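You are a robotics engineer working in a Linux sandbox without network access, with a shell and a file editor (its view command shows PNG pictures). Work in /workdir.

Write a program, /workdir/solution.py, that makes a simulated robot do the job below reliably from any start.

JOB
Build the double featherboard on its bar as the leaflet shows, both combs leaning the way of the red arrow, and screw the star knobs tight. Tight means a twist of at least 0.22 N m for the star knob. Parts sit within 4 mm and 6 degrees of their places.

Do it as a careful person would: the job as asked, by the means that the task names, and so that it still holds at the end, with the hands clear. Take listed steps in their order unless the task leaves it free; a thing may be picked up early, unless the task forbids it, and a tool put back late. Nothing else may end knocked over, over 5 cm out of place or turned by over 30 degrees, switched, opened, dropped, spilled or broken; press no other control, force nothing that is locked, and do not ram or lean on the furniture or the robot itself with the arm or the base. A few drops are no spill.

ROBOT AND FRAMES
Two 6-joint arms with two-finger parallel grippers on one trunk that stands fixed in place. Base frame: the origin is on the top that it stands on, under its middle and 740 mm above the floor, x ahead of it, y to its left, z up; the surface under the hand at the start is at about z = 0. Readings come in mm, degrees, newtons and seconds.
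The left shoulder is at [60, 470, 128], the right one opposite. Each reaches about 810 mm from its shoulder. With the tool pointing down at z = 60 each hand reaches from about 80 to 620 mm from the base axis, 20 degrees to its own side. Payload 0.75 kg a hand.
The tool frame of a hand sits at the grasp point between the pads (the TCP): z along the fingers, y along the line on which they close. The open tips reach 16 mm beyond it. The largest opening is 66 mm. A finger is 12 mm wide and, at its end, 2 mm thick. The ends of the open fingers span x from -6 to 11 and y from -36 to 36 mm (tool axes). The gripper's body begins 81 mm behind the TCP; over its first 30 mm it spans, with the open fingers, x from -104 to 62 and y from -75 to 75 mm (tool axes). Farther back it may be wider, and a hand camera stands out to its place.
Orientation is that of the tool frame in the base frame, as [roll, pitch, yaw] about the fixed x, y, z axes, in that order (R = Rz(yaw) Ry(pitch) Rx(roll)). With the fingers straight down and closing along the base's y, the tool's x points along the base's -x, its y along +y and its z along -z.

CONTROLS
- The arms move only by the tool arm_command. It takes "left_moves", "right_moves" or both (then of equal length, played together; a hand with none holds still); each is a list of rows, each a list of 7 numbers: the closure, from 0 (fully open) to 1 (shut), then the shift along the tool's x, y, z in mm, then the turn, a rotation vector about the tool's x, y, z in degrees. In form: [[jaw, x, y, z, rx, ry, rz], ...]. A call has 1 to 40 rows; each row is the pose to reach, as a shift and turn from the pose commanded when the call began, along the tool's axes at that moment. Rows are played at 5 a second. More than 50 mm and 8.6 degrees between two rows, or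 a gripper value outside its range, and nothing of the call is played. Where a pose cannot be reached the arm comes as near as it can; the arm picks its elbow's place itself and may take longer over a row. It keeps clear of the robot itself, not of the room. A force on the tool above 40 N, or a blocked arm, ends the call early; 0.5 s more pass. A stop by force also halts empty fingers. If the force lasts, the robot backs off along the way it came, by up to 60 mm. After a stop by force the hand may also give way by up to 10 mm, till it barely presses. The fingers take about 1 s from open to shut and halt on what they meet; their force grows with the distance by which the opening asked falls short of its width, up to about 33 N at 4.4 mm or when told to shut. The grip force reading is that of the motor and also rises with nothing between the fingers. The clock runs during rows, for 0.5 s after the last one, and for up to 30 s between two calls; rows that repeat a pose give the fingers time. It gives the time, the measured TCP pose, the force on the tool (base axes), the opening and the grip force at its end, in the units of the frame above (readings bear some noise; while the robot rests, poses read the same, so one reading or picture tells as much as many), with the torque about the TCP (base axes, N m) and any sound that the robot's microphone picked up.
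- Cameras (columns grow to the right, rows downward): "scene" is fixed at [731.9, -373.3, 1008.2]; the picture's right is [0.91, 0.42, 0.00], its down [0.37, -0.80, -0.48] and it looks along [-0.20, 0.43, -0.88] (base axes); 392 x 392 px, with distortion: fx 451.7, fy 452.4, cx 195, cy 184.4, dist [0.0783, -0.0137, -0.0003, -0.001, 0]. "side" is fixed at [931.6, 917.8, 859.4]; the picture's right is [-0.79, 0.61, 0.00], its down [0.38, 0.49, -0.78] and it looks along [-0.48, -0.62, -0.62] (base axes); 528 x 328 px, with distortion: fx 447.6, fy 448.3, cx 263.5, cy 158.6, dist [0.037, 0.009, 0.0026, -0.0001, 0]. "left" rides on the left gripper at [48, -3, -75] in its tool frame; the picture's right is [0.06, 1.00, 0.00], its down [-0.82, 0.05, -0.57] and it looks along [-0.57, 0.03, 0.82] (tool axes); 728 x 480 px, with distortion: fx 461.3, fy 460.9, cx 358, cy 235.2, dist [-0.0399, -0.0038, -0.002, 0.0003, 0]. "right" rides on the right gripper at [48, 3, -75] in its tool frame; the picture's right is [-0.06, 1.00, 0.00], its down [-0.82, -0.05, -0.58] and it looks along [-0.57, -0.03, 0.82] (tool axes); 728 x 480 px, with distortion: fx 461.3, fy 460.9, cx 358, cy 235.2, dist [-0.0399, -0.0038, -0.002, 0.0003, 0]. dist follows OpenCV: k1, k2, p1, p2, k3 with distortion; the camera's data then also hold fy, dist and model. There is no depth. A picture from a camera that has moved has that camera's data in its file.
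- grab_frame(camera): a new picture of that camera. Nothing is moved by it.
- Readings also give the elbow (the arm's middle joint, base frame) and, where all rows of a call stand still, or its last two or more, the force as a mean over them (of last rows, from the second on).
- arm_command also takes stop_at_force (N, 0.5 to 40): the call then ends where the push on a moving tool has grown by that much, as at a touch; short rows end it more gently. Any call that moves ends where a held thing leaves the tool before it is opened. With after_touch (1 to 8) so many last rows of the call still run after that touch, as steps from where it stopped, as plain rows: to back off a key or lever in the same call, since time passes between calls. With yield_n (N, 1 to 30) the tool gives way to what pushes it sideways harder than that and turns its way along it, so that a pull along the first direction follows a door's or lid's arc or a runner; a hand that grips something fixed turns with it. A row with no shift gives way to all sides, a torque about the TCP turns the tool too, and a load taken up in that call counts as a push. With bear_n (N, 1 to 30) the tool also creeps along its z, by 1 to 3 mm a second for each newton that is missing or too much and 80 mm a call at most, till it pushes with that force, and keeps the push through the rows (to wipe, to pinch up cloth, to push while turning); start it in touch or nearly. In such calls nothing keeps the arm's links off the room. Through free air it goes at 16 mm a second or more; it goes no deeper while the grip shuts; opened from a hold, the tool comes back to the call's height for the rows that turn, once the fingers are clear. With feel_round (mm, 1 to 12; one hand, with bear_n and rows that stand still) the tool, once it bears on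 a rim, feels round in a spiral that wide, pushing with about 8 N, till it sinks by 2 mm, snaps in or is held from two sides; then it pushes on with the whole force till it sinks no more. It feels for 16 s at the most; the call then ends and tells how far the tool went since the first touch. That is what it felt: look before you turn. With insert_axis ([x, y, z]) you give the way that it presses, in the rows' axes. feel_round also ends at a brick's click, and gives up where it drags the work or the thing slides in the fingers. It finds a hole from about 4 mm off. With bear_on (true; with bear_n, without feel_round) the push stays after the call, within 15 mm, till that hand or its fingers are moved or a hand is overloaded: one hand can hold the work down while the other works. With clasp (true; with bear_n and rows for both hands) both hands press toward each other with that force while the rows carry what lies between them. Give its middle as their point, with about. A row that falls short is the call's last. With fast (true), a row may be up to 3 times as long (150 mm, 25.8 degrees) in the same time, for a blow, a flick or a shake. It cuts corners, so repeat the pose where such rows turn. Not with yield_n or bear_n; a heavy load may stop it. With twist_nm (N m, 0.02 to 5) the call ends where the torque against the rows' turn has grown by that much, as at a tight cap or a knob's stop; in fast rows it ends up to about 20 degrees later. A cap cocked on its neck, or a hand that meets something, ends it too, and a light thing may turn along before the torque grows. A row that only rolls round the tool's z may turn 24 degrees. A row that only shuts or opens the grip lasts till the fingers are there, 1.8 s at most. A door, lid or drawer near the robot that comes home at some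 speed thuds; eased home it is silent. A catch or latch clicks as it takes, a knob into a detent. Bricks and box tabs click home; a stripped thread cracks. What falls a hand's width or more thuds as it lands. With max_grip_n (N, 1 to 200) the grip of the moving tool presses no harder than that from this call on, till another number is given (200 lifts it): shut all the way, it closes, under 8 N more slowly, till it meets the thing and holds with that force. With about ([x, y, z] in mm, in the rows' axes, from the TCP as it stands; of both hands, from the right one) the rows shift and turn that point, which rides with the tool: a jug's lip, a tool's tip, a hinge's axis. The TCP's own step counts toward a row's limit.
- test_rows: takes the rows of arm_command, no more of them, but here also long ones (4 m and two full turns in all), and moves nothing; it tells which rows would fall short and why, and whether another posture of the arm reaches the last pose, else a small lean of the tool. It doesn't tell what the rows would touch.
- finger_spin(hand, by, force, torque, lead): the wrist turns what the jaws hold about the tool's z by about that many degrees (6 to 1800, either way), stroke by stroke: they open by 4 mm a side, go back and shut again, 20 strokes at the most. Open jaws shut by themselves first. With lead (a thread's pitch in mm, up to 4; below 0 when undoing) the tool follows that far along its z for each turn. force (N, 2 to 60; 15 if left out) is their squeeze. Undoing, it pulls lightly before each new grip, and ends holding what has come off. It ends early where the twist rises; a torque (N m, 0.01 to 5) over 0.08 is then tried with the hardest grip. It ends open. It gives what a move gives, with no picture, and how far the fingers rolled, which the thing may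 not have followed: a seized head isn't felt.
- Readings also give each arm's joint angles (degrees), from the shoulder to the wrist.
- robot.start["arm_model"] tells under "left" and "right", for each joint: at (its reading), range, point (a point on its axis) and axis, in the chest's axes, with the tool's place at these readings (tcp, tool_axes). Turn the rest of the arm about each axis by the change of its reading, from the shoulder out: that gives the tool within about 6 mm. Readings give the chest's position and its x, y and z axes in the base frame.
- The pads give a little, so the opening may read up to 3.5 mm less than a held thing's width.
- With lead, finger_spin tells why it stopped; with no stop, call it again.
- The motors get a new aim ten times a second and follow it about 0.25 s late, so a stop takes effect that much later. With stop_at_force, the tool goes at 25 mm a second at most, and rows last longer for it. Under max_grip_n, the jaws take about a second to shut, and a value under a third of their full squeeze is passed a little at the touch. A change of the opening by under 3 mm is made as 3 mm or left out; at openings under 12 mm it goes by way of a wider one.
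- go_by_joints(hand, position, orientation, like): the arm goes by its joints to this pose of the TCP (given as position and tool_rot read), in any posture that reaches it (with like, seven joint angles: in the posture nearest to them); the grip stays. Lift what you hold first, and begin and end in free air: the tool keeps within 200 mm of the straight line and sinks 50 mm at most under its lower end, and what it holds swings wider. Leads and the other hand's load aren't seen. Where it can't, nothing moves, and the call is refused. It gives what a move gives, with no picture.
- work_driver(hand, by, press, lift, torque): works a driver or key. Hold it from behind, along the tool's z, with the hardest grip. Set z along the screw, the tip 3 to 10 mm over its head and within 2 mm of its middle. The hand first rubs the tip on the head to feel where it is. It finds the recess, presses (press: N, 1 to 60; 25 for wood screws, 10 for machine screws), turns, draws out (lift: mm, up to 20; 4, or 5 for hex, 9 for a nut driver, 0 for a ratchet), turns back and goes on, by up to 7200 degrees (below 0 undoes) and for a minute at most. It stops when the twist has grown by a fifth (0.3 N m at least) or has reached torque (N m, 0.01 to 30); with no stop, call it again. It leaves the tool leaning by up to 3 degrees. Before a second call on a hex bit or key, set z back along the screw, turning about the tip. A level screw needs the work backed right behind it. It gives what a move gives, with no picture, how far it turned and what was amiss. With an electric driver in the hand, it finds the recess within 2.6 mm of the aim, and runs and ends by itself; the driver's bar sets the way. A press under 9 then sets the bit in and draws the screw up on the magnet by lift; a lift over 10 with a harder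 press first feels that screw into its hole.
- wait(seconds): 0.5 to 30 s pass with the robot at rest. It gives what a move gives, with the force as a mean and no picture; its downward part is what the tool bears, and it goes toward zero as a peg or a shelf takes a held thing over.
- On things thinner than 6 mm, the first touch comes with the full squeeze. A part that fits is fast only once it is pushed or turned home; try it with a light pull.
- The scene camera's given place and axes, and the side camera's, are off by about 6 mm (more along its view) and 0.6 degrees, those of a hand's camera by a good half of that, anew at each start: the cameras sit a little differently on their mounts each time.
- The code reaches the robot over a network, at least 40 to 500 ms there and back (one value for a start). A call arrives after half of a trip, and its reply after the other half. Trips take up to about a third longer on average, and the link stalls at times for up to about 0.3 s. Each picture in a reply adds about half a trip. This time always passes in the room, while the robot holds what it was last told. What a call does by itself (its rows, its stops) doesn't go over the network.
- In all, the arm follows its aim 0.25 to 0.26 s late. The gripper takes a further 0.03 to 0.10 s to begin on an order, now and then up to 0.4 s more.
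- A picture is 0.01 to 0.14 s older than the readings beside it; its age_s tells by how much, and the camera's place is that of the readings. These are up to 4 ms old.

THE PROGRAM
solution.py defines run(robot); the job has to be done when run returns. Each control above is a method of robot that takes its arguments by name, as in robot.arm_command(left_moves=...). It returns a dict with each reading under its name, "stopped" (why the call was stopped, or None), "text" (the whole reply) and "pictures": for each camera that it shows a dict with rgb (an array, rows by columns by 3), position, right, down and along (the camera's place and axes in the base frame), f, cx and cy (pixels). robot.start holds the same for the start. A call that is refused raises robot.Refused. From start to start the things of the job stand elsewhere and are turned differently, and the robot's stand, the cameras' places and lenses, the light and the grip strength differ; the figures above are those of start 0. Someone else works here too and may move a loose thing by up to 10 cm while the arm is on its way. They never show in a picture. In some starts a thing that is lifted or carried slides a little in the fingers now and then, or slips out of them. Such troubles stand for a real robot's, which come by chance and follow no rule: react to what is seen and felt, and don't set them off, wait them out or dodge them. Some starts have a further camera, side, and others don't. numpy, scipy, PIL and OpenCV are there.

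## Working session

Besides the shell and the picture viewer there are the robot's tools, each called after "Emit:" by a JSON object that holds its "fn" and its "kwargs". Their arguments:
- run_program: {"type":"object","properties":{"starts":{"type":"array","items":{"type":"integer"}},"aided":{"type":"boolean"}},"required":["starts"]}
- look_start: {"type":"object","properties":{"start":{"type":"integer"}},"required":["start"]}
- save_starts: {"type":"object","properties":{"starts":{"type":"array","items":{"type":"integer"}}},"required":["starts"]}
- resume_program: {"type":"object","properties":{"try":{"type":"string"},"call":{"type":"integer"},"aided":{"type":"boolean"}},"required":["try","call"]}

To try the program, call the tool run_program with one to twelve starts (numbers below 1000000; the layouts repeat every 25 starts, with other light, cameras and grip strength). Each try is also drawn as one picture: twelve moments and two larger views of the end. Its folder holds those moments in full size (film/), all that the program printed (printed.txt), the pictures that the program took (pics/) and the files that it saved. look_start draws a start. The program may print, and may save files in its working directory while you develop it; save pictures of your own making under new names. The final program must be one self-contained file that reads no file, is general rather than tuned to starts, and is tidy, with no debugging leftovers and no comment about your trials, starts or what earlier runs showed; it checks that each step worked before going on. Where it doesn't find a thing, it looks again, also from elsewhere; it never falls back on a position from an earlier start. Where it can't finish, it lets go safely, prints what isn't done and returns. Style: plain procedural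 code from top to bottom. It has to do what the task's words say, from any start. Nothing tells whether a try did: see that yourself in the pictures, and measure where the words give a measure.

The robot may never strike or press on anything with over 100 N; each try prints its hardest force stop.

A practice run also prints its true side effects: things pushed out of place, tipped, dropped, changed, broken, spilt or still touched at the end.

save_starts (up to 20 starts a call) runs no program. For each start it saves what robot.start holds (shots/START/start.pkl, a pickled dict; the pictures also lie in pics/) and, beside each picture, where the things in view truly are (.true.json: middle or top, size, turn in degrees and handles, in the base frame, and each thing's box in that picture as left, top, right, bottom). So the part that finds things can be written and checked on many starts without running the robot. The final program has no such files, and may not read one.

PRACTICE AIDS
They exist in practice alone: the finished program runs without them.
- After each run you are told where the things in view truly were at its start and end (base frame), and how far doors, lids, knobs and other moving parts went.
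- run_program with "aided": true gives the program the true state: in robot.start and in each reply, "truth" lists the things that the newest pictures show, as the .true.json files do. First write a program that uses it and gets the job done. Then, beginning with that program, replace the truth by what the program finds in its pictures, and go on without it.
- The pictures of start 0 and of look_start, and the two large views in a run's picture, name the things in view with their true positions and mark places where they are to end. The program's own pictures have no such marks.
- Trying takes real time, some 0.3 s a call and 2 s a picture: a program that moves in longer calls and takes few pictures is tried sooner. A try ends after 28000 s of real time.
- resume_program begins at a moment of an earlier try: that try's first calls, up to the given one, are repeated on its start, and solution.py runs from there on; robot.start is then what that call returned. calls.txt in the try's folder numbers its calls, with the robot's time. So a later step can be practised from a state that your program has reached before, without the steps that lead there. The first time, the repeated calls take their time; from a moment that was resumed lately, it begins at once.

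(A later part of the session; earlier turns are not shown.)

```bash
cd /workdir; ls; ls src tools; wc -l src/*.py; ls runs | tail -30; cat tools/mk.sh
```

```text
pics
runs
shots
solution.py
src
start0
tools
view
src:
a_kin.py
b_move.py
c_see.py
d_fit.py
e_map.py
f_plan.py
g_look.py
h_job.py
x_data.py
x_e1.py
x_e10.py
x_e2.py
x_e3.py
x_e4.py
x_e5.py
x_e6.py
x_e7.py
x_e8.py
x_e9.py
x_ident.py
x_ident2.py
x_leaf.py
z_dev.py

tools:
a1.py
a2.py
a3.py
a4.py
a5.py
a6.py
b1.py
b2.py
bias.py
c1.py
c2.py
c3.py
c4.py
c5.py
c6.py
c7.py
c8.py
c9.py
cam.py
d1.py
d2.py
d3.py
fit0.py
grabload.py
hover.py
inhand.py
lib0.py
loadlib.py
mk.sh
mkx.py
mont.py
old.py
plot.py
pre.py
replay.py
state.py
strokes.py
sum.py
t1.py
tape.py
tries.sh
   139 src/a_kin.py
    91 src/b_move.py
   256 src/c_see.py
    79 src/d_fit.py
   254 src/e_map.py
   210 src/f_plan.py
   130 src/g_look.py
   332 src/h_job.py
    29 src/x_data.py
    24 src/x_e1.py
   106 src/x_e10.py
    46 src/x_e2.py
    71 src/x_e3.py
    55 src/x_e4.py
    49 src/x_e5.py
    13 src/x_e6.py
    14 src/x_e7.py
    91 src/x_e8.py
    24 src/x_e9.py
    38 src/x_ident.py
    53 src/x_ident2.py
    16 src/x_leaf.py
    98 src/z_dev.py
  2218 total
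031_start16
031_start4
031_start6
031_start7
031_start8
031_start9
032_start1
032_start12
032_start16
032_start17
032_start18
032_start19
032_start20
032_start21
032_start22
032_start23
032_start24
032_start3
033_start100
033_start101
033_start102
033_start103
033_start104
033_start105
033_start106
033_start107
033_start108
033_start109
033_start110
033_start111
#!/bin/sh
# mk.sh        -> development build (with logging);  mk.sh final -> the plain program
cd /workdir
cat src/[a-w]_*.py > solution.py
[ "$1" = final ] || cat src/z_dev.py >> solution.py
python -c "import ast;ast.parse(open('solution.py').read())" && wc -l solution.py
```

```bash
cd /workdir; cat src/a_kin.py src/b_move.py src/c_see.py
```

```text
import cv2
import numpy as np
from scipy.linalg import block_diag

HANDS = ("left", "right")
UP = np.array([0.0, 0.0, 1.0])
ARM = {}


# ---------------------------------------------------------------- poses

def rot(v):
    """Rotation matrix of a rotation vector in degrees."""
    return cv2.Rodrigues(np.radians(np.asarray(v, float)))[0]


def rotvec(R):
    """Rotation vector, in degrees, of a rotation matrix."""
    w = np.array([R[2, 1] - R[1, 2], R[0, 2] - R[2, 0], R[1, 0] - R[0, 1]]) / 2
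    sine, cosine = np.linalg.norm(w), (np.trace(R) - 1) / 2
    if cosine < -0.9:
        return np.degrees(cv2.Rodrigues(np.ascontiguousarray(R))[0].ravel())
    return np.degrees(w * (np.arctan2(sine, cosine) / sine if sine > 1e-12 else 1))


def frame(p=(0, 0, 0), turn=(0, 0, 0)):
    """4 x 4 pose from a place and a rotation vector."""
    T = np.eye(4)
    T[:3, :3], T[:3, 3] = rot(turn), p
    return T


def inverse(T):
    out = np.eye(4)
    out[:3, :3], out[:3, 3] = T[:3, :3].T, -T[:3, :3].T @ T[:3, 3]
    return out


def apply(T, points):
    return np.asarray(points, float) @ T[:3, :3].T + T[:3, 3]


def shifted(T, d):
    return frame(d) @ T


def raised(T, dz):
    return frame((0, 0, dz)) @ T


def between(A, B, t):
    """The pose a share t of the way from A to B."""
    T = A @ frame(turn=t * rotvec(A[:3, :3].T @ B[:3, :3]))
    T[:3, 3] = A[:3, 3] + t * (B[:3, 3] - A[:3, 3])
    return T


def bearing(v):
    return np.degrees(np.arctan2(v[1], v[0]))


def wrap(angle, period=360):
    return (angle + period / 2) % period - period / 2


def leaning(p, heading, lean, roll=0):
    """Tool pose at p whose fingers point down, leaning forward along a heading."""
    return frame(p, (0, 0, heading)) @ frame(turn=(0, 180 - lean, 0)) @ frame(turn=(0, 0, roll))


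# ---------------------------------------------------------------- kinematics

def set_up_arm(hand, start):
    model = start["arm_model"][hand]
    points = np.array(model["point"]) + start["chest position"]
    upper = points[3] - points[1]
    ARM[hand] = {
        "shoulder": points[1],
        "lengths": (np.linalg.norm(upper), np.linalg.norm(points[5] - points[3]),
                    np.linalg.norm(np.array(model["tcp"]) - model["point"][5])),
        "bend": np.degrees(np.arctan2(np.hypot(*upper[:2]), upper[2])) - model["at"][1],
        "error": np.zeros(18),
        "jaw": 0.0,
        "load": None,
        "engaged": False,
        "mount": inverse(read_pose(hand, start)) @ camera_pose(start["pictures"][hand]),
    }
    note(hand, start)


def links(hand, q):
    """Elbow, wrist and tool pose at joint angles q (signs as on the right arm)."""
    arm = ARM[hand]
    upper, fore, tool = arm["lengths"]
    swing = rot((0, 0, q[0]))
    elbow = arm["shoulder"] + swing @ rot((0, q[1] + arm["bend"], 0))[:, 2] * upper
    R = swing @ rot((0, q[1] + q[2] - 90, 0))
    wrist = elbow + R[:, 0] * fore
    T = np.eye(4)
    T[:3, :3] = R @ rot((q[3], 0, 0)) @ rot((0, q[4] + 90, 0)) @ rot((0, 0, q[5]))
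    T[:3, 3] = wrist + T[:3, 2] * tool
    return elbow, wrist, T


def joints_for(hand, T):
    """Joint angles, elbow up, for a tool pose; the arm stretches toward one out of reach."""
    arm = ARM[hand]
    upper, fore, tool = arm["lengths"]
    w = T[:3, 3] - T[:3, 2] * tool - arm["shoulder"]
    span = min(np.linalg.norm(w), upper + fore - 1e-6)
    rise = np.degrees(np.arctan2(w[2], np.hypot(w[0], w[1])))
    at_shoulder = np.degrees(np.arccos((upper ** 2 + span ** 2 - fore ** 2) / (2 * upper * span)))
    at_elbow = np.degrees(np.arccos((upper ** 2 + fore ** 2 - span ** 2) / (2 * upper * fore)))
    q = [bearing(w), 90 - rise - at_shoulder - arm["bend"], 180 - at_elbow + arm["bend"]]
    M = (rot((0, 0, q[0])) @ rot((0, q[1] + q[2] - 90, 0))).T @ T[:3, :3] @ rot((0, -90, 0))
    wrist = np.arctan2(M[1, 0], -M[2, 0]), np.arccos(np.clip(M[0, 0], -1, 1)), np.arctan2(M[0, 1], M[0, 2])
    return np.r_[q, np.degrees(wrist)]


def read_pose(hand, reply):
    roll, pitch, yaw = reply[hand + "_tool_rot"]
    return (frame(reply[hand + "_position"], (0, 0, yaw)) @ frame(turn=(0, pitch, 0))
            @ frame(turn=(roll, 0, 0)))


def foot_shift(hand, error):
    """How the arm's foot is off, from the error vector: joint zeros, foot, camera mount."""
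    shoulder = ARM[hand]["shoulder"]
    return frame(shoulder + error[6:9], error[9:12]) @ frame(-shoulder)


def true_pose(hand, q, error=None):
    error = ARM[hand]["error"] if error is None else error
    return foot_shift(hand, error) @ links(hand, q + error[:6])[2]


def joints_for_true(hand, T):
    error = ARM[hand]["error"]
    return joints_for(hand, inverse(foot_shift(hand, error)) @ T) - error[:6]


# ---------------------------------------------------------------- moving

# Degrees by which each joint's aim may change before friction lets the joint follow.
BAND = np.array([0.3, 0.72, 0.45, 0.15, 0.15, 0.32])


def sag(hand, q):
    """Degrees by which each joint's aim has to lead to bear the arm's weight."""
    elbow, _, T = links(hand, q)
    out = rot((0, 0, q[0]))[:, 0]
    reach, tilt = (elbow - ARM[hand]["shoulder"]) @ out / 300, T[:3, 2] @ out
    return np.array([0, -0.55 - 0.87 * reach - 0.2 * tilt, -0.7 - 0.14 * tilt, 0, 0.05 - 0.3 * tilt, 0])


def note(hand, reply):
    ARM[hand].update(q=joints_for(hand, read_pose(hand, reply)), width=reply[hand + "_grip_width"], reply=reply)


def where(hand):
    return true_pose(hand, ARM[hand]["q"])


def goal(hand):
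    return true_pose(hand, ARM[hand]["goal"])


def anchor(robot, hand, q):
    """Go to joint angles q in such a way that the commanded pose is known exactly."""
    arm, aim = ARM[hand], q + sag(hand, q)
    T = links(hand, aim)[2]
    arm.update(aim=arm["q"], goal=arm["q"], push=np.zeros(6))
    angles = np.degrees([np.arctan2(T[2, 1], T[2, 2]), -np.arcsin(T[2, 0]), np.arctan2(T[1, 0], T[0, 0])])
    note(hand, robot.go_by_joints(hand=hand, position=T[:3, 3].tolist(), orientation=angles.tolist(),
                                  like=list(arm["reply"][hand + "_joint angles"])))
    arm.update(aim=aim, goal=q)


def play(robot, hand, aims):
    """Play joint aims as rows of tool poses."""
    arm = ARM[hand]
    for first in range(0, len(aims), 40):
        back = inverse(links(hand, arm["aim"])[2])
        steps = [back @ links(hand, q)[2] for q in aims[first:first + 40]]
        rows = [[arm["jaw"], *T[:3, 3].tolist(), *rotvec(T[:3, :3]).tolist()] for T in steps]
        reply = robot.arm_command(**{hand + "_moves": rows})
        note(hand, reply)
        arm["aim"] = aims[first + len(rows) - 1]
        if reply["stopped"]:
            anchor(robot, hand, arm["q"])
            raise RuntimeError(f"the {hand} arm was stopped: {reply['stopped']}")


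def follow(robot, hand, qs):
    """Lead the joints along qs, against weight and friction."""
    arm, aims = ARM[hand], []
    for q in qs:
        arm["push"], arm["goal"] = np.clip(arm["push"] + (q - arm["goal"]) * 8, -0.8, 0.8), q
        aims.append(q + sag(hand, q) + arm["push"] * BAND)
    play(robot, hand, aims)


def joint_line(a, b):
    n = int(np.ceil(max(np.abs(b - a)[:3].sum() / 2.4, np.abs(b - a).sum() / 6)))
    return [a + (b - a) * k / n for k in range(1, n + 1)]


def glide(robot, hand, T, step=12):
    """Go straight to a tool pose, in rows of so many millimetres."""
    A = goal(hand)
    gap = gap_between(A, T)
    n = int(np.ceil(max(np.linalg.norm(gap[:3]) / step, np.linalg.norm(gap[3:]) / 5, 1)))
    follow(robot, hand, [joints_for_true(hand, between(A, T, k / n)) for k in range(1, n + 1)])


def creep(robot, hand, poses, offset, point=(0, 0, 0)):
    """Go through close-set poses; gives the offset in the aim that keeps a point of the tool on course."""
    for T in poses:
        glide(robot, hand, shifted(T, offset), 4)
        offset = offset + 0.5 * np.clip(apply(T, point) - apply(where(hand), point), -4, 4)
    return offset


def stay(robot, hand, rows=2):
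    play(robot, hand, [ARM[hand]["aim"]] * rows)


def set_jaw(robot, hand, opening, rows=3):
    ARM[hand]["jaw"] = float(1 - opening / 66)
    stay(robot, hand, rows)


# ---------------------------------------------------------------- shapes
# A thing's frame lies in the middle of its foot, z up. The bar's x follows the red arrow,
# a comb's teeth stand on its +y side and lean along +x, and a knob has a lobe along +y.

def circle(r, z, at=(0, 0), n=24):
    a = (np.arange(n) + 0.5) * 2 * np.pi / n
    return np.c_[at[0] + r * np.cos(a), at[1] + r * np.sin(a), np.full(n, z)]


def star_radius(points):
    return 17.2 + 2.8 * np.cos(5 * np.arctan2(points[..., 0], points[..., 1]))


def star(z):
    unit = circle(1, 0, n=60)
    return unit * star_radius(unit)[:, None] + [0, 0, z]


def box(x0, x1, y0, y1, z):
    return np.array([[x0, y0, z], [x1, y0, z], [x1, y1, z], [x0, y1, z]], float)


def prism(top, foot):
    return np.vstack([top, top * [1, 1, 0] + [0, 0, foot]])


STUD, STUD_TOP, SLOT_Y = 45, 80, -6.8
ARROW = np.array([[75.3, -2.5, 9.6], [87.3, -2.5, 9.6], [87.3, -6.9, 9.6], [96.8, 0, 9.6],
                  [87.3, 6.9, 9.6], [87.3, 2.5, 9.6], [75.3, 2.5, 9.6]])
TEETH = np.array([[-70, 7.3, 18], [58, 7.3, 18], [70, 29, 18], [-58, 29, 18]])
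LOBES = [prism(np.roll(star(22), -9 - 12 * k, 0)[:12], 10) for k in range(5)]

# Convex pieces of each kind with their colours; the first one gives the main colour.
SOLIDS = {
    "mat": [("mat", prism(box(-430, 430, -170, 170, 0), -1))],
    "leaflet": [("paper", np.vstack([box(-210, 210, 56, 58, 265), box(-210, 210, -96, -94, 0)])),
                (None, prism(box(-210, 210, -96, 96, 1), 0))],
    "bar": [("wood", prism(box(-110.4, 110.4, -24, 24, 8.1), 0)), (None, prism(box(-100, 100, -9.5, 9.5, 9), 8)),
            ("red", prism(ARROW[[0, 2, 3, 4, 6]] * [1, 0.7, 1], 8))]
    + [(None, prism(circle(4, STUD_TOP, (x, 0), 8), 9)) for x in (-STUD, STUD)],
    "comb": [("red", prism(TEETH, 0)), ("ash", prism(box(-70.2, 70.2, -29, 7.3, 18), 0))],
    "spacer": [("walnut", prism(circle(14, 18), 0))],
    "washer": [("brass", prism(circle(12, 3), 0))],
    "peg": [("wood", prism(circle(8, 15), 0))],
    "blot": [(None, prism(circle(12, 2), 0))],
    "knob": [("black", prism(circle(14, 22), 10)), ("black", prism(circle(9, 10), 0))]
    + [("black", lobe) for lobe in LOBES] + [("warm", prism(circle(5.5, 22.3), 21))],
}


def along(corners, step, closed=True):
    """Points along a polygon, each with its direction."""
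    out = []
    for a, b in zip(corners, np.roll(corners, -1, 0) if closed else corners[1:]):
        length = np.linalg.norm(b - a)
        n = max(1, int(length / step))
        out.append(np.c_[a + np.outer((np.arange(n) + 0.5) / n, b - a), np.tile((b - a) / length, (n, 1))])
    return np.vstack(out)


def rim(loop):
    """The points of a smooth loop, each with its direction."""
    d = np.roll(loop, -1, 0) - np.roll(loop, 1, 0)
    return np.c_[loop, d / np.linalg.norm(d, axis=1)[:, None]]


def facing(edge, eye, side):
    """That part of an edge whose wall faces the eye (side 1) or turns away from it (side -1)."""
    d = eye[:2] - edge[:, :2]
    return edge[side * (edge[:, 4] * d[:, 0] - edge[:, 3] * d[:, 1]) > 0.15 * np.linalg.norm(d, axis=1)]


def flanks(r, z0, z1, eye, at=(0, 0), step=3):
    """The two outlines of an upright cylinder."""
    d = eye[:2] - at
    spread = np.degrees(np.arccos(min(1, r / np.linalg.norm(d))))
    feet = [rot((0, 0, bearing(d) + s * spread))[:, 0] * r + [*at, 0] for s in (-1, 1)]
    return np.vstack([along(np.array([p + z0 * UP, p + z1 * UP]), step, False) for p in feet])


def star_outline(eye, rounding=2.4):
    """Where the rounded edges of a knob's star turn away from the eye."""
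    edge = np.vstack([facing(rim(star(16.05)), eye, side) for side in (-1, 1)])
    out, ray = np.cross(edge[:, 3:], UP), eye - edge[:, :3]
    normal = (ray[:, 2:] * out - np.sum(ray * out, 1)[:, None] * UP) * np.sign(eye[2] - 16.05)
    normal /= np.linalg.norm(normal, axis=1)[:, None]
    edge[:, :3] += rounding * (normal - out) + (5.95 - rounding) * np.sign(normal[:, 2:]) * UP
    return edge


def contour(kind, eye):
    """The sharp edges that a thing shows to an eye, both in the thing's frame."""
    if kind == "spacer":
        return np.vstack([rim(circle(4.2, 18, n=16)), facing(rim(circle(13.75, 17.75, n=36)), eye, -1),
                          facing(rim(circle(13.75, 0.25, n=36)), eye, 1), flanks(14, 2, 16, eye)])
    if kind == "washer":
        close = [rim(circle(12.1, 3, n=36)), facing(rim(circle(12.1, 0, n=36)), eye, 1), rim(circle(4.3, 3, n=16))]
        return np.vstack(close) if np.linalg.norm(eye) < 130 else rim(circle(12, 3, n=36))
    if kind == "knob":
        walls = np.vstack([star_outline(eye), facing(rim(circle(8.95, 0)), eye, 1), flanks(9, 1, 9, eye, step=0.8)])
        rays = (eye - walls[:, :3]) / (eye[2] - walls[:, 2:3])
        cuts = np.stack([walls[:, :3] + rays * (z - walls[:, 2:3]) for z in (11, 13, 16, 19, 21)])
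        buried = (np.linalg.norm(cuts[..., :2], axis=2) < star_radius(cuts) - 0.7).any(0)
        return np.vstack([walls[~buried]] + [rim(circle(5.5, 22.4))] * int(eye[2] - 22 > 0.2 * np.linalg.norm(eye)))
    if kind == "tip":
        return np.vstack([rim(circle(3, 0, n=20)), facing(rim(circle(3.95, -1.6, n=16)), eye, 1),
                          flanks(3.95, -11, -1.6, eye)])
    if kind == "comb":
        slots = [circle(4.2, 18, (x, SLOT_Y)) for x in (-STUD, STUD)]
        return np.vstack([along(box(-70.2, 70.2, -29, 7.3, 18), 5)]
                         + [rim(s) + np.outer(np.sign(s[:, 1] - SLOT_Y), [0, 1.45, 0, 0, 0, 0]) for s in slots])
    return np.vstack([facing(along(box(-110.4, 110.4, -24, 24, 8.1), 5), eye, -1), along(ARROW, 3)]
                     + [flanks(r, z0, z1, eye, (x, 0)) for x in (-STUD, STUD)
                        for r, z0, z1 in ((3.8, 14, 48), (4, 52, 76))])


def finger(side, width, margin):
    """Hull of a finger in the tool frame."""
    rings = [(16 + margin, 6, 4), (-45, 27, 32), (-58, 22, 60)]
    return np.vstack([box(-x - margin, x + margin, width / 2 - margin, width / 2 + y + margin, z)
                      for z, x, y in rings]) * [1, side, 1]


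# ---------------------------------------------------------------- pictures

def camera_pose(shot):
    T = frame(shot["position"])
    u, _, v = np.linalg.svd(np.array([shot["right"], shot["down"], shot["along"]]).T)
    T[:3, :3] = u @ v
    return T


def project(pic, points):
    """Pixels of points given in the camera's frame."""
    x, y = np.moveaxis(points[..., :2] / np.maximum(points[..., 2:], 5), -1, 0)
    k1, k2, p1, p2, k3 = pic["dist"]
    r2 = np.minimum(x * x + y * y, 1.5)
    gain = 1 + r2 * (k1 + r2 * (k2 + r2 * k3))
    a, b = np.clip(x, -1, 1), np.clip(y, -1, 1)
    return np.stack([pic["cx"] + pic["f"] * (x * gain + 2 * p1 * a * b + p2 * (r2 + 2 * a * a)),
                     pic["cy"] + pic["fy"] * (y * gain + 2 * p2 * a * b + p1 * (r2 + 2 * b * b))], -1)


def pixels(pic, points):
    return project(pic, apply(inverse(pic["eye"]), points))


def sample(image, at, outside=0):
    at = np.asarray(at, np.float32).reshape(len(at), -1, 2)
    return cv2.remap(image, at, None, cv2.INTER_LINEAR, borderValue=(outside,) * 4)


def in_front(points, near=25):
    """The corners of that part of a convex piece that lies in front of a camera."""
    ahead, behind = points[points[:, 2] >= near, None], points[None, points[:, 2] < near]
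    cuts = ahead + (behind - ahead) * (ahead[..., 2:] - near) / (ahead[..., 2:] - behind[..., 2:])
    return np.vstack([ahead[:, 0], cuts.reshape(-1, 3)])


def cover(pic, things):
    """For each pixel the height of the highest of these things, or of the hand, that lies over it."""
    heights, back = np.full(pic["rgb"].shape[:2], -99, np.float32), inverse(pic["eye"])
    pieces = [apply(thing["pose"], solid) for thing in things for _, solid in SOLIDS[thing["kind"]]]
    pieces = sorted([(p[:, 2].max(), p) for p in pieces], key=lambda piece: piece[0])
    for top, piece in pieces + [(999, p) for p in pic["fingers"]]:
        corners = in_front(apply(back, piece), 5 if top == 999 else 25)
        if len(corners):
            hull = cv2.convexHull(np.clip(project(pic, corners), -20000, 20000).round().astype(np.int32))
            cv2.fillConvexPoly(heights, hull, float(top))
            cv2.polylines(heights, [hull], True, float(top), 7 if pic["fingers"] else 2)
    return heights


def ramp(value, low, high):
    return np.clip((value - low) / (high - low), 0, 1)


def tell_colours(pic, ground, things):
    """How much each pixel looks like each material, judged against the mat's colour at these points."""
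    logs = np.log(cv2.GaussianBlur(pic["rgb"].astype(np.float32), (0, 0), 0.6) + 10)
    at = pixels(pic, ground)
    seen = sample(logs, at)[sample(cover(pic, things), at, 999) < 0]
    grey = np.median(seen, 0) if len(seen) > 20 else np.full(3, np.log(180), np.float32)
    r, g, b = np.moveaxis(logs - grey, -1, 0)
    light, redder, warmer = (r + g + b) / 3, r - g, g - b
    glare = float(np.log(265) - grey.mean())
    white = ramp(light, min(0.5 * glare, 0.15), min(0.85 * glare, 0.3))
    tint = np.abs(redder) + np.abs(warmer)
    pic["colours"] = {
        "mat": ramp(tint, 0.25, 0.12) * ramp(light, 0.25, 0.15) * ramp(light, -0.7, -0.4),
        "paper": white * ramp(tint, 0.28, 0.16),
        "wood": np.maximum(white, ramp(tint, 0.1, 0.2) * ramp(light, -0.2, -0.05) * ramp(redder, 0.4, 0.3)),
        "ash": ramp(light, min(0.3 * glare, 0.05), min(0.6 * glare, 0.2)) * ramp(redder, 0.19, 0.13),
        "red": np.maximum(ramp(redder, 0.25, 0.45), ramp(redder - warmer, 0.1, 0.3)),
        "walnut": ramp(redder, 0.08, 0.16) * ramp(redder, 0.55, 0.4) * ramp(light, 0, -0.12)
        * ramp(warmer - redder, 0.18, 0.05),
        "brass": np.maximum(white, ramp(warmer - redder, 0.08, 0.22)),
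        "black": ramp(light, -0.1, -0.55) * ramp(tint, 0.4, 0.24),
        "warm": np.maximum(white, ramp(warmer, 0.08, 0.22)),
    }


# ---------------------------------------------------------------- finding things by colour

def stencil(kind, T, eye, pixel):
    """Which colour a thing at T shows where, as cast from the eye onto the level of its foot."""
    pieces = sorted([(colour, apply(T, solid)) for colour, solid in SOLIDS[kind]], key=lambda p: p[1][:, 2].max())
    cast = [((eye + (p - eye) * ((eye[2] - T[2, 3]) / np.maximum(eye[2] - p[:, 2:], 5)))[:, :2] - T[:2, 3]) / pixel
            for _, p in pieces]
    corner = np.floor(np.vstack(cast).min(0)) - 6
    labels = np.zeros((np.vstack(cast).max(0) - corner + 7).astype(int)[::-1], np.uint8)
    colours = list(dict.fromkeys(colour for colour, _ in SOLIDS[kind]))
    for lids in (False, True):
        for (colour, p), spots in zip(pieces, cast):
            spots = spots[p[:, 2] > p[:, 2].mean()] if lids else spots
            shaded = colour in ("wood", "ash") and not lids
            hull = cv2.convexHull(((spots - corner) * 16).round().astype(np.int32))
            cv2.fillConvexPoly(labels, hull, 99 if shaded else colours.index(colour) + 1, shift=4)
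    gap = cv2.distanceTransform((labels != 1).astype(np.uint8), cv2.DIST_L2, 3)
    around = (labels == 0) & (gap < 5)
    masks = [(colours[0], around)] + [(colour, labels == k + 1) for k, colour in enumerate(colours) if colour]
    masks += [("mat", around)] * {"knob": 1, "spacer": 1, "washer": 2}.get(kind, 0)
    return corner, [(colour, np.float32(mask / mask.sum())) for colour, mask in masks if mask.any()]


def seek(pic, kind, poses, reach, pixel, heights, least=0.5):
    """Best match of a kind, shifted by up to reach from one of the poses: its score and its pose."""
    origin, n = poses[0][:3, 3], np.ceil(np.ones(2) * reach / pixel).astype(int)
    stencils = [stencil(kind, T, pic["eye"][:3, 3], pixel) for T in poses]
    low = np.min([corner for corner, _ in stencils], 0) - n
    high = np.max([corner + masks[0][1].shape[::-1] for corner, masks in stencils], 0) + n
    x, y = np.meshgrid(np.arange(low[0], high[0]), np.arange(low[1], high[1]))
    at = pixels(pic, origin + np.stack([x, y, 0 * x], -1) * pixel)
    free = np.float32(sample(heights, at, 999) < origin[2] + 1)
    wanted = {colour for _, masks in stencils for colour, _ in masks}
    maps = {colour: sample(pic["colours"][colour], at) * free for colour in wanted}
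    best = 0, poses[0]
    for T, (corner, masks) in zip(poses, stencils):
        (x0, y0), (rows, columns) = (corner - n - low).astype(int), masks[0][1].shape + 2 * n[::-1]
        window = np.s_[y0:y0 + rows, x0:x0 + columns]
        shown = [cv2.matchTemplate(free[window], weights, cv2.TM_CCORR) for _, weights in masks]
        shares = [cv2.matchTemplate(maps[colour][window], weights, cv2.TM_CCORR) / np.maximum(part, least)
                  for (colour, weights), part in zip(masks, shown)]
        score = (shares[1] - shares[0]) * np.minimum(shown[0] / least, 1)
        for share, part in zip(shares[2:], shown[2:]):
            score *= 0.4 + 0.6 * np.minimum(1.3 * share + 0.7 * ramp(part, least, 0), 1)
        _, top, _, spot = cv2.minMaxLoc(cv2.GaussianBlur(score, (0, 0), 0.7))
        if top > best[0]:
            best = top, shifted(T, [*(spot - n) * pixel, 0])
    return best


def turned(T, angles):
    return [frame(T[:3, 3], (0, 0, a)) @ frame(-T[:3, 3]) @ T for a in angles]
```

```bash
cd /workdir; cat src/d_fit.py src/e_map.py
```

```text
# ---------------------------------------------------------------- measuring things by their edges

def gap_between(A, B):
    """Shift and turn from pose A to pose B, along the axes of A."""
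    D = inverse(A) @ B
    return np.r_[D[:3, 3], rotvec(D[:3, :3])]


def moved_by(T, step):
    return T @ frame(step[:3], step[3:])


def clear_edges(pic, kind, T, heights):
    """The contour points that nothing hides, their pixels and normals, and their share of all."""
    edge = contour(kind, apply(inverse(T), pic["eye"][:3, 3]))
    points = apply(T, edge[:, :3])
    at = pixels(pic, points)
    ahead = pixels(pic, apply(T, edge[:, :3] + 0.1 * edge[:, 3:])) - at
    normals = ahead[:, ::-1] * [-1, 1] / (np.linalg.norm(ahead, axis=1)[:, None] + 1e-9)
    clear = sample(heights, at, 999)[:, 0] < points[:, 2] + 1
    clear &= apply(inverse(pic["eye"]), points)[:, 2] > 20
    return edge[clear, :3], at[clear], normals[clear], clear.mean()


def nearest_edges(pic, at, normals, reach):
    """How far along each normal the likeliest edge lies, and whether there is one."""
    steps = np.arange(-reach - 1, reach + 1.1, 0.5)
    lines = at[:, None] + steps[:, None] * normals[:, None]
    profile = sum(sample(pic["smooth"], lines + k * (normals[:, None, ::-1] * [1, -1])) for k in (-1, 0, 1)) / 3
    slope, steps = np.linalg.norm(profile[:, 2:] - profile[:, :-2], axis=2), steps[2:-2]
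    peaks = (slope[:, 1:-1] >= slope[:, 2:]) & (slope[:, 1:-1] > slope[:, :-2]) & (slope[:, 1:-1] > 4)
    best = np.argmax(peaks * np.minimum(slope[:, 1:-1], 30) * np.exp(-(steps / reach) ** 2), 1)
    rows = np.arange(len(at))
    a, b, c = slope[rows, best], slope[rows, best + 1], slope[rows, best + 2]
    return steps[best] + 0.25 * (a - c) / np.minimum(a - 2 * b + c, -1e-6), peaks[rows, best]


def fit_edges(pic, kind, T, sigma, heights, reaches=(8, 5, 3, 2)):
    """Fit a thing's contour to the picture, from a pose T that is known to within sigma.

    Gives the pose, the picture's own evidence about it (a quadratic cost), and how many
    of the contour's clear points found their edge.
    """
    start, back, prior = T, inverse(pic["eye"]), np.diag(1 / np.square(sigma))
    for reach in reaches:
        points, at, normals, _ = clear_edges(pic, kind, T, heights)
        if len(points) < 12:
            return None
        offsets, found = nearest_edges(pic, at, normals, reach)
        base = project(pic, apply(back @ T, points))
        J = np.stack([np.sum((project(pic, apply(back @ moved_by(T, d), points)) - base) * normals, 1)
                      for d in np.eye(6) * 0.01], 1) / 0.01
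        step = np.zeros(6)
        for scale in reach * np.array([2, 0.7, 0.3, 0.25]):
            weights = found / (1 + ((offsets - J @ step) / scale) ** 2) / 0.5 ** 2
            A = J.T @ (J * weights[:, None])
            step = np.linalg.solve(A + prior, J.T @ (weights * offsets) - prior @ gap_between(start, T))
        T, left = moved_by(T, step), offsets - J @ step
    hits = np.sum(found * np.exp(-(left / 1.2) ** 2))
    return {"pose": T, "A": A, "b": J.T @ (weights * left), "hits": hits, "share": hits / len(points)}


def best_fit(pic, kind, starts, sigma, heights, reaches=(8, 5, 3, 2)):
    """The first good fit from these starting poses, or else the best one."""
    best = {"hits": 0, "share": 0}
    for T in starts:
        fit = fit_edges(pic, kind, T, sigma, heights, reaches)
        if fit and fit["hits"] > 1.1 * best["hits"]:
            best = fit
        if best["share"] > 0.8:
            break
    return best


def grid(firsts, seconds):
    """All pairs of these numbers, the smallest first."""
    return sorted([(a, b) for a in firsts for b in seconds], key=np.linalg.norm)


# ---------------------------------------------------------------- the map
# The things' places and the arms' errors are estimated together from all sightings.

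THINGS = []     # what is on the table now
MARKS = []      # each place at which a thing has rested
VIEWS = []      # each hand picture's joint angles and sightings
DOUBT = {}      # covariance of the two arms' errors and of the marks
ERROR_SIGMA = np.array([1, 0.5, 0.5, 2.5, 2, 2.5, 4, 4, 4, 0.3, 0.3, 0.3, 2.5, 2, 3, 0.25, 0.25, 0.25])
MAT_TOP, PEG_TOP = 9, 19
PIXEL = {"mat": 5, "leaflet": 6, "bar": 2, "comb": 2, "knob": 1.5, "spacer": 1.25, "washer": 1.25}
YAWS = {"mat": (180, 6), "leaflet": (360, 10), "bar": (360, 4), "comb": (360, 6), "knob": (72, 12),
        "spacer": (1, 1), "washer": (1, 1)}
STOCK = {"mat": 1, "leaflet": 1, "bar": 1, "comb": 2, "spacer": 2, "washer": 2, "knob": 2}
LIKELY = 0.2


def put(thing, T, sigma, shared=0):
    """Note that a thing now rests at T, to within sigma and a shift shared with other such notes."""
    thing["pose"], thing["mark"] = T, len(MARKS)
    MARKS.append({"pose": T, "prior": T, "sigma": np.array(sigma, float),
                  "shared": np.r_[T[:2, :3].T * shared, np.zeros((3, 2))]})
    DOUBT["all"] = block_diag(DOUBT["all"], np.diag(np.square(sigma)))


def add(kind, T, sigma, shared=0):
    THINGS.append({"kind": kind})
    put(THINGS[-1], T, sigma, shared)
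    return THINGS[-1]


def forget(thing):
    THINGS[:] = [other for other in THINGS if other is not thing]


def of_kind(kind):
    return [thing for thing in THINGS if thing["kind"] == kind]


def loose(kind):
    return [thing for thing in of_kind(kind) if "place" not in thing]


def others(thing):
    return [other for other in THINGS if other is not thing and other["kind"] != "mat"]


def mat_points(step=20):
    x, y = np.meshgrid(np.arange(-420, 421, step), np.arange(-160, 161, step))
    return apply(of_kind("mat")[0]["pose"], np.c_[x.ravel(), y.ravel(), np.zeros(x.size)])


def eye_pose(hand, q, error):
    return true_pose(hand, q, error) @ frame(error[12:15]) @ ARM[hand]["mount"] @ frame(turn=error[15:])


def carried_over(T):
    """Matrix that takes a small shift and turn into the axes of the frame T."""
    R, (x, y, z) = T[:3, :3].T, np.radians(T[:3, 3])
    return np.block([[R, R @ [[0, z, -y], [-z, 0, x], [y, -x, 0]]], [0 * R, R]])


def sighting_slopes(view, mark):
    """Which unknowns a sighting depends on, and how."""
    T = inverse(view["eye"]) @ MARKS[mark]["pose"]
    columns = np.r_[18 * HANDS.index(view["hand"]) + np.arange(18), 36 + 6 * mark + np.arange(6)]
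    return T, columns, np.c_[-carried_over(T) @ view["slopes"], np.eye(6)]


def solve(rounds=2):
    for _ in range(rounds):
        sigma = np.concatenate([ERROR_SIGMA] * 2 + [mark["sigma"] for mark in MARKS])
        off = np.concatenate([ARM[hand]["error"] for hand in HANDS]
                             + [gap_between(mark["prior"], mark["pose"]) for mark in MARKS])
        shared = np.vstack([np.zeros((36, 2))] + [mark["shared"] for mark in MARKS])
        H = np.linalg.inv(np.diag(sigma ** 2) + shared @ shared.T)
        pull = -H @ off
        for view in VIEWS:
            view["eye"] = eye_pose(view["hand"], view["q"], ARM[view["hand"]]["error"])
            for seen in view["seen"]:
                T, columns, J = sighting_slopes(view, seen["mark"])
                miss = seen["root"] @ gap_between(seen["pose"], T) - seen["aim"]
                weight = 1 / (1 + miss @ miss / 20) if seen["settled"] else 1
                J, seen["settled"] = seen["root"] @ J, True
                H[np.ix_(columns, columns)] += weight * J.T @ J
                pull[columns] -= weight * J.T @ miss
        DOUBT["all"] = np.linalg.inv(H)
        step = DOUBT["all"] @ pull
        for k, hand in enumerate(HANDS):
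            ARM[hand]["error"] = ARM[hand]["error"] + step[18 * k:18 * k + 18]
        for mark, change in zip(MARKS, step[36:].reshape(-1, 6)):
            mark["pose"] = moved_by(mark["pose"], change)
    for thing in THINGS:
        thing["pose"] = MARKS[thing["mark"]]["pose"]


def expected_doubt(pic, thing):
    """Covariance of a thing's pose as this picture should show it."""
    _, columns, J = sighting_slopes(pic["view"], thing["mark"])
    return J @ DOUBT["all"][np.ix_(columns, columns)] @ J.T


def as_sighting(pic, fit):
    """A fit as a weighted measurement, with the errors that all its edge points share."""
    far = np.linalg.norm(fit["pose"][:3, 3] - pic["eye"][:3, 3])
    ray = apply(inverse(fit["pose"]), pic["eye"][:3, 3])
    shared = block_diag(np.eye(3) * (0.15 + far / 2000) ** 2 + np.outer(ray, ray) * 0.004 ** 2, np.eye(3) * 0.25 ** 2)
    A = fit["A"] + np.eye(6) * 1e-4
    root = np.linalg.cholesky(np.linalg.inv(np.linalg.inv(A) + shared)).T
    return {"pose": inverse(pic["eye"]) @ fit["pose"], "root": root, "aim": root @ np.linalg.solve(A, fit["b"]),
            "settled": False}


def surprise(pic, thing, seen):
    """Squared Mahalanobis distance of a sighting from what the map expects."""
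    miss = seen["root"] @ gap_between(seen["pose"], inverse(pic["eye"]) @ thing["pose"]) - seen["aim"]
    return miss @ np.linalg.solve(np.eye(6) + seen["root"] @ expected_doubt(pic, thing) @ seen["root"].T, miss)


def by_colour(pic, thing, sigma, heights, wide):
    """Where a thing's colours show, near its place on the map or within a wider reach; None if nowhere."""
    kind, (period, step) = thing["kind"], YAWS[thing["kind"]]
    count = (period / 2 if wide or kind == "knob" else min(period / 2, 3 * sigma[5])) // (step / 2)
    angles, reach = np.arange(-count, count + 1) * step / 2, wide or 5 + 3 * sigma[:2].max()
    score, T = seek(pic, kind, turned(thing["pose"], angles if period > 1 else [0]), reach, PIXEL[kind], heights, 0.35)
    if kind == "bar" and seek(pic, kind, turned(T, [180]), 4, PIXEL[kind], heights, 0.35)[0] > 1.3 * score:
        T = turned(T, [180])[0]
    if reach > 25:
        score, T = seek(pic, kind, turned(T, np.arange(-3, 4) * step / 3), 15, PIXEL[kind], heights, 0.35)
    return T if score > LIKELY else None


def sight(pic, thing, wide=0):
    """Measure a thing in a hand picture and enter it in the map; tells whether it was seen."""
    kind, heights = thing["kind"], cover(pic, others(thing))
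    sigma = np.sqrt(np.diag(expected_doubt(pic, thing)))
    known = not wide and sigma[:2].max() < 2 and (sigma[5] < 5 or YAWS[kind][0] == 1)
    needed = (0.35 if kind in ("bar", "comb") else 0.7) * (0.6 if known else 1)
    if not wide and clear_edges(pic, kind, thing["pose"], heights)[3] < needed:
        return False
    leeway = np.r_[3, 3, np.hypot(sigma[2:5], 0.5), 4]
    fit = fit_edges(pic, kind, thing["pose"], leeway, heights) if known else None
    if not fit or fit["share"] < 0.7:
        T = by_colour(pic, thing, sigma, heights, wide)
        fits = [fit, None if T is None else fit_edges(pic, kind, T, leeway, heights)]
        fit = max(fits, key=lambda f: f["hits"] if f else 0)
    if not fit or fit["share"] < 0.55:
        return False
    seen = as_sighting(pic, fit)
    if surprise(pic, thing, seen) > 30:
        if fit["share"] < 0.7:
            return False
        shift = fit["pose"][:3, 3] - thing["pose"][:3, 3]
        turn = bearing(fit["pose"][:3, 0]) - bearing(thing["pose"][:3, 0])
        put(thing, shifted(turned(thing["pose"], [turn])[0], shift * [1, 1, 0]), [20, 20, 0.3, 0.1, 0.1, 20])
    pic["view"]["seen"].append(dict(seen, mark=thing["mark"]))
    thing["view"] = pic["view"]
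    if sigma[:2].max() > 2 or wide:
        solve()
        place_eye(pic)
    return True


def shows(pic, thing):
    return thing.get("view") is pic["view"]


def place_eye(pic):
    view, arm = pic["view"], ARM[pic["view"]["hand"]]
    tool, load = true_pose(view["hand"], view["q"]), arm["load"]
    pic["eye"] = view["eye"] = eye_pose(view["hand"], view["q"], arm["error"])
    pic["fingers"] = [apply(tool, finger(side, pic["width"], pic["margin"])) for side in (-1, 1)]
    pic["fingers"] += [apply(tool @ load["pose"], solid) for _, solid in SOLIDS[load["kind"]]] if load else []


def hand_picture(hand, shot):
    arm = ARM[hand]
    q = joints_for(hand, camera_pose(shot) @ inverse(arm["mount"]))
    eye = eye_pose(hand, q, arm["error"])
    slopes = np.stack([gap_between(eye, eye_pose(hand, q, arm["error"] + d)) for d in np.eye(18) * 0.01], 1) / 0.01
    first = 18 * HANDS.index(hand) + 12
    pic = dict(shot, view={"hand": hand, "q": q, "slopes": slopes, "seen": []}, width=arm["width"],
               margin=0.7 + 1.5 * np.sqrt(np.diag(DOUBT["all"])[first:first + 3].max()),
               smooth=cv2.GaussianBlur(shot["rgb"].astype(np.float32), (0, 0), 0.7))
    VIEWS.append(pic["view"])
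    place_eye(pic)
    tell_colours(pic, mat_points(), others(None))
    return pic


def bar_pose():
    """The bar's frame: that of its holder, and the play between the two."""
    bar = of_kind("bar")[0]
    return bar["pose"] @ frame(bar.get("play", (0, 0, 0)))


def sight_tip(pic):
    """Measure the bar's play from the tip of the stud that is next to the fingers."""
    bar, fingers = of_kind("bar")[0], where(pic["view"]["hand"])[:3, 3]
    tip = min([frame((x, 0, STUD_TOP)) for x in (-STUD, STUD)], key=lambda S: np.linalg.norm((bar["pose"] @ S)[:3, 3] - fingers))
    if np.linalg.norm((bar["pose"] @ tip)[:3, 3] - fingers) < 70:
        starts = [bar_pose() @ tip @ frame((x, y, 0)) for x, y in grid(np.arange(-4.5, 5, 1.5), np.arange(-4.5, 5, 1.5))]
        fit = best_fit(pic, "tip", starts, [2, 2, 0.5, 0.01, 0.01, 0.01], cover(pic, others(bar)), (4, 3, 2))
        if fit["share"] > 0.7 and fit["hits"] > 22:
            bar["play"] = gap_between(bar["pose"] @ tip, fit["pose"])[:3] * [1, 1, 0]


def sight_all(pic):
    """Sight whatever the picture shows well enough, the large things first."""
    for kind in ("comb", "bar", "knob", "spacer", "washer"):
        for thing in sorted(of_kind(kind), key=lambda t: np.linalg.norm(t["pose"][:3, 3] - pic["eye"][:3, 3])):
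            near = np.linalg.norm(thing["pose"][:3, 3] - pic["eye"][:3, 3]) < 450
            if near and (kind in ("comb", "bar") or expected_doubt(pic, thing)[:2, :2].trace() < 20 ** 2):
                sight(pic, thing)
    solve()
    place_eye(pic)


def search(pic, kind, centre, reach):
    """The best match of a kind near a place, among what the known things leave free."""
    (period, step), heights = YAWS[kind], cover(pic, others(None))
    score, T = seek(pic, kind, turned(frame(centre), np.arange(0, period, step)), reach, PIXEL[kind] * 1.6, heights)
    for fine in (0.5, 0.2):
        poses = turned(T, np.arange(-2, 3) * step * fine if period > 1 else [0])
        score, T = seek(pic, kind, poses, PIXEL[kind] * 10, PIXEL[kind], heights)
    return score, T


def add_from(pic, kind, height):
    """Add to the map the best match of a kind, if there is a likely one."""
    if kind in ("mat", "leaflet"):
        score, T = search(pic, kind, (500 if kind == "mat" else 200, 0, height), 200)
    else:
        area = mat_points()[:, :2]
        score, T = search(pic, kind, (*area.mean(0), height), np.ptp(area, axis=0) / 2 + 15)
    if score < 0.75 * LIKELY:
        return None
    return add(kind, T, [5, 5, 0.3, 0.1, 0.1, 20 if kind == "knob" else 3], 15)


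def take_stock(shot):
    """Add to the map what is missing there and shows in a picture of a fixed camera."""
    pic = dict(shot, eye=camera_pose(shot), fingers=[])
    x, y = np.meshgrid(np.arange(300, 700, 20), np.arange(-400, 401, 20))
    tell_colours(pic, mat_points() if THINGS else np.c_[x.ravel(), y.ravel(), np.full(x.size, MAT_TOP)], [])
    for mat in of_kind("mat"):
        seen = seek(pic, "mat", [mat["pose"]], 60, PIXEL["mat"], cover(pic, []))[1]
        pic["eye"] = shifted(pic["eye"], (mat["pose"] - seen)[:3, 3])
    for kind, count in STOCK.items():
        for _ in range(count - len(of_kind(kind)) if kind == "mat" or THINGS else 0):
            on_peg = kind == "washer" and len(of_kind("peg") + loose("washer")) < 2
            add_from(pic, kind, 0 if kind == "leaflet" else PEG_TOP if on_peg else MAT_TOP)
    solve()
```

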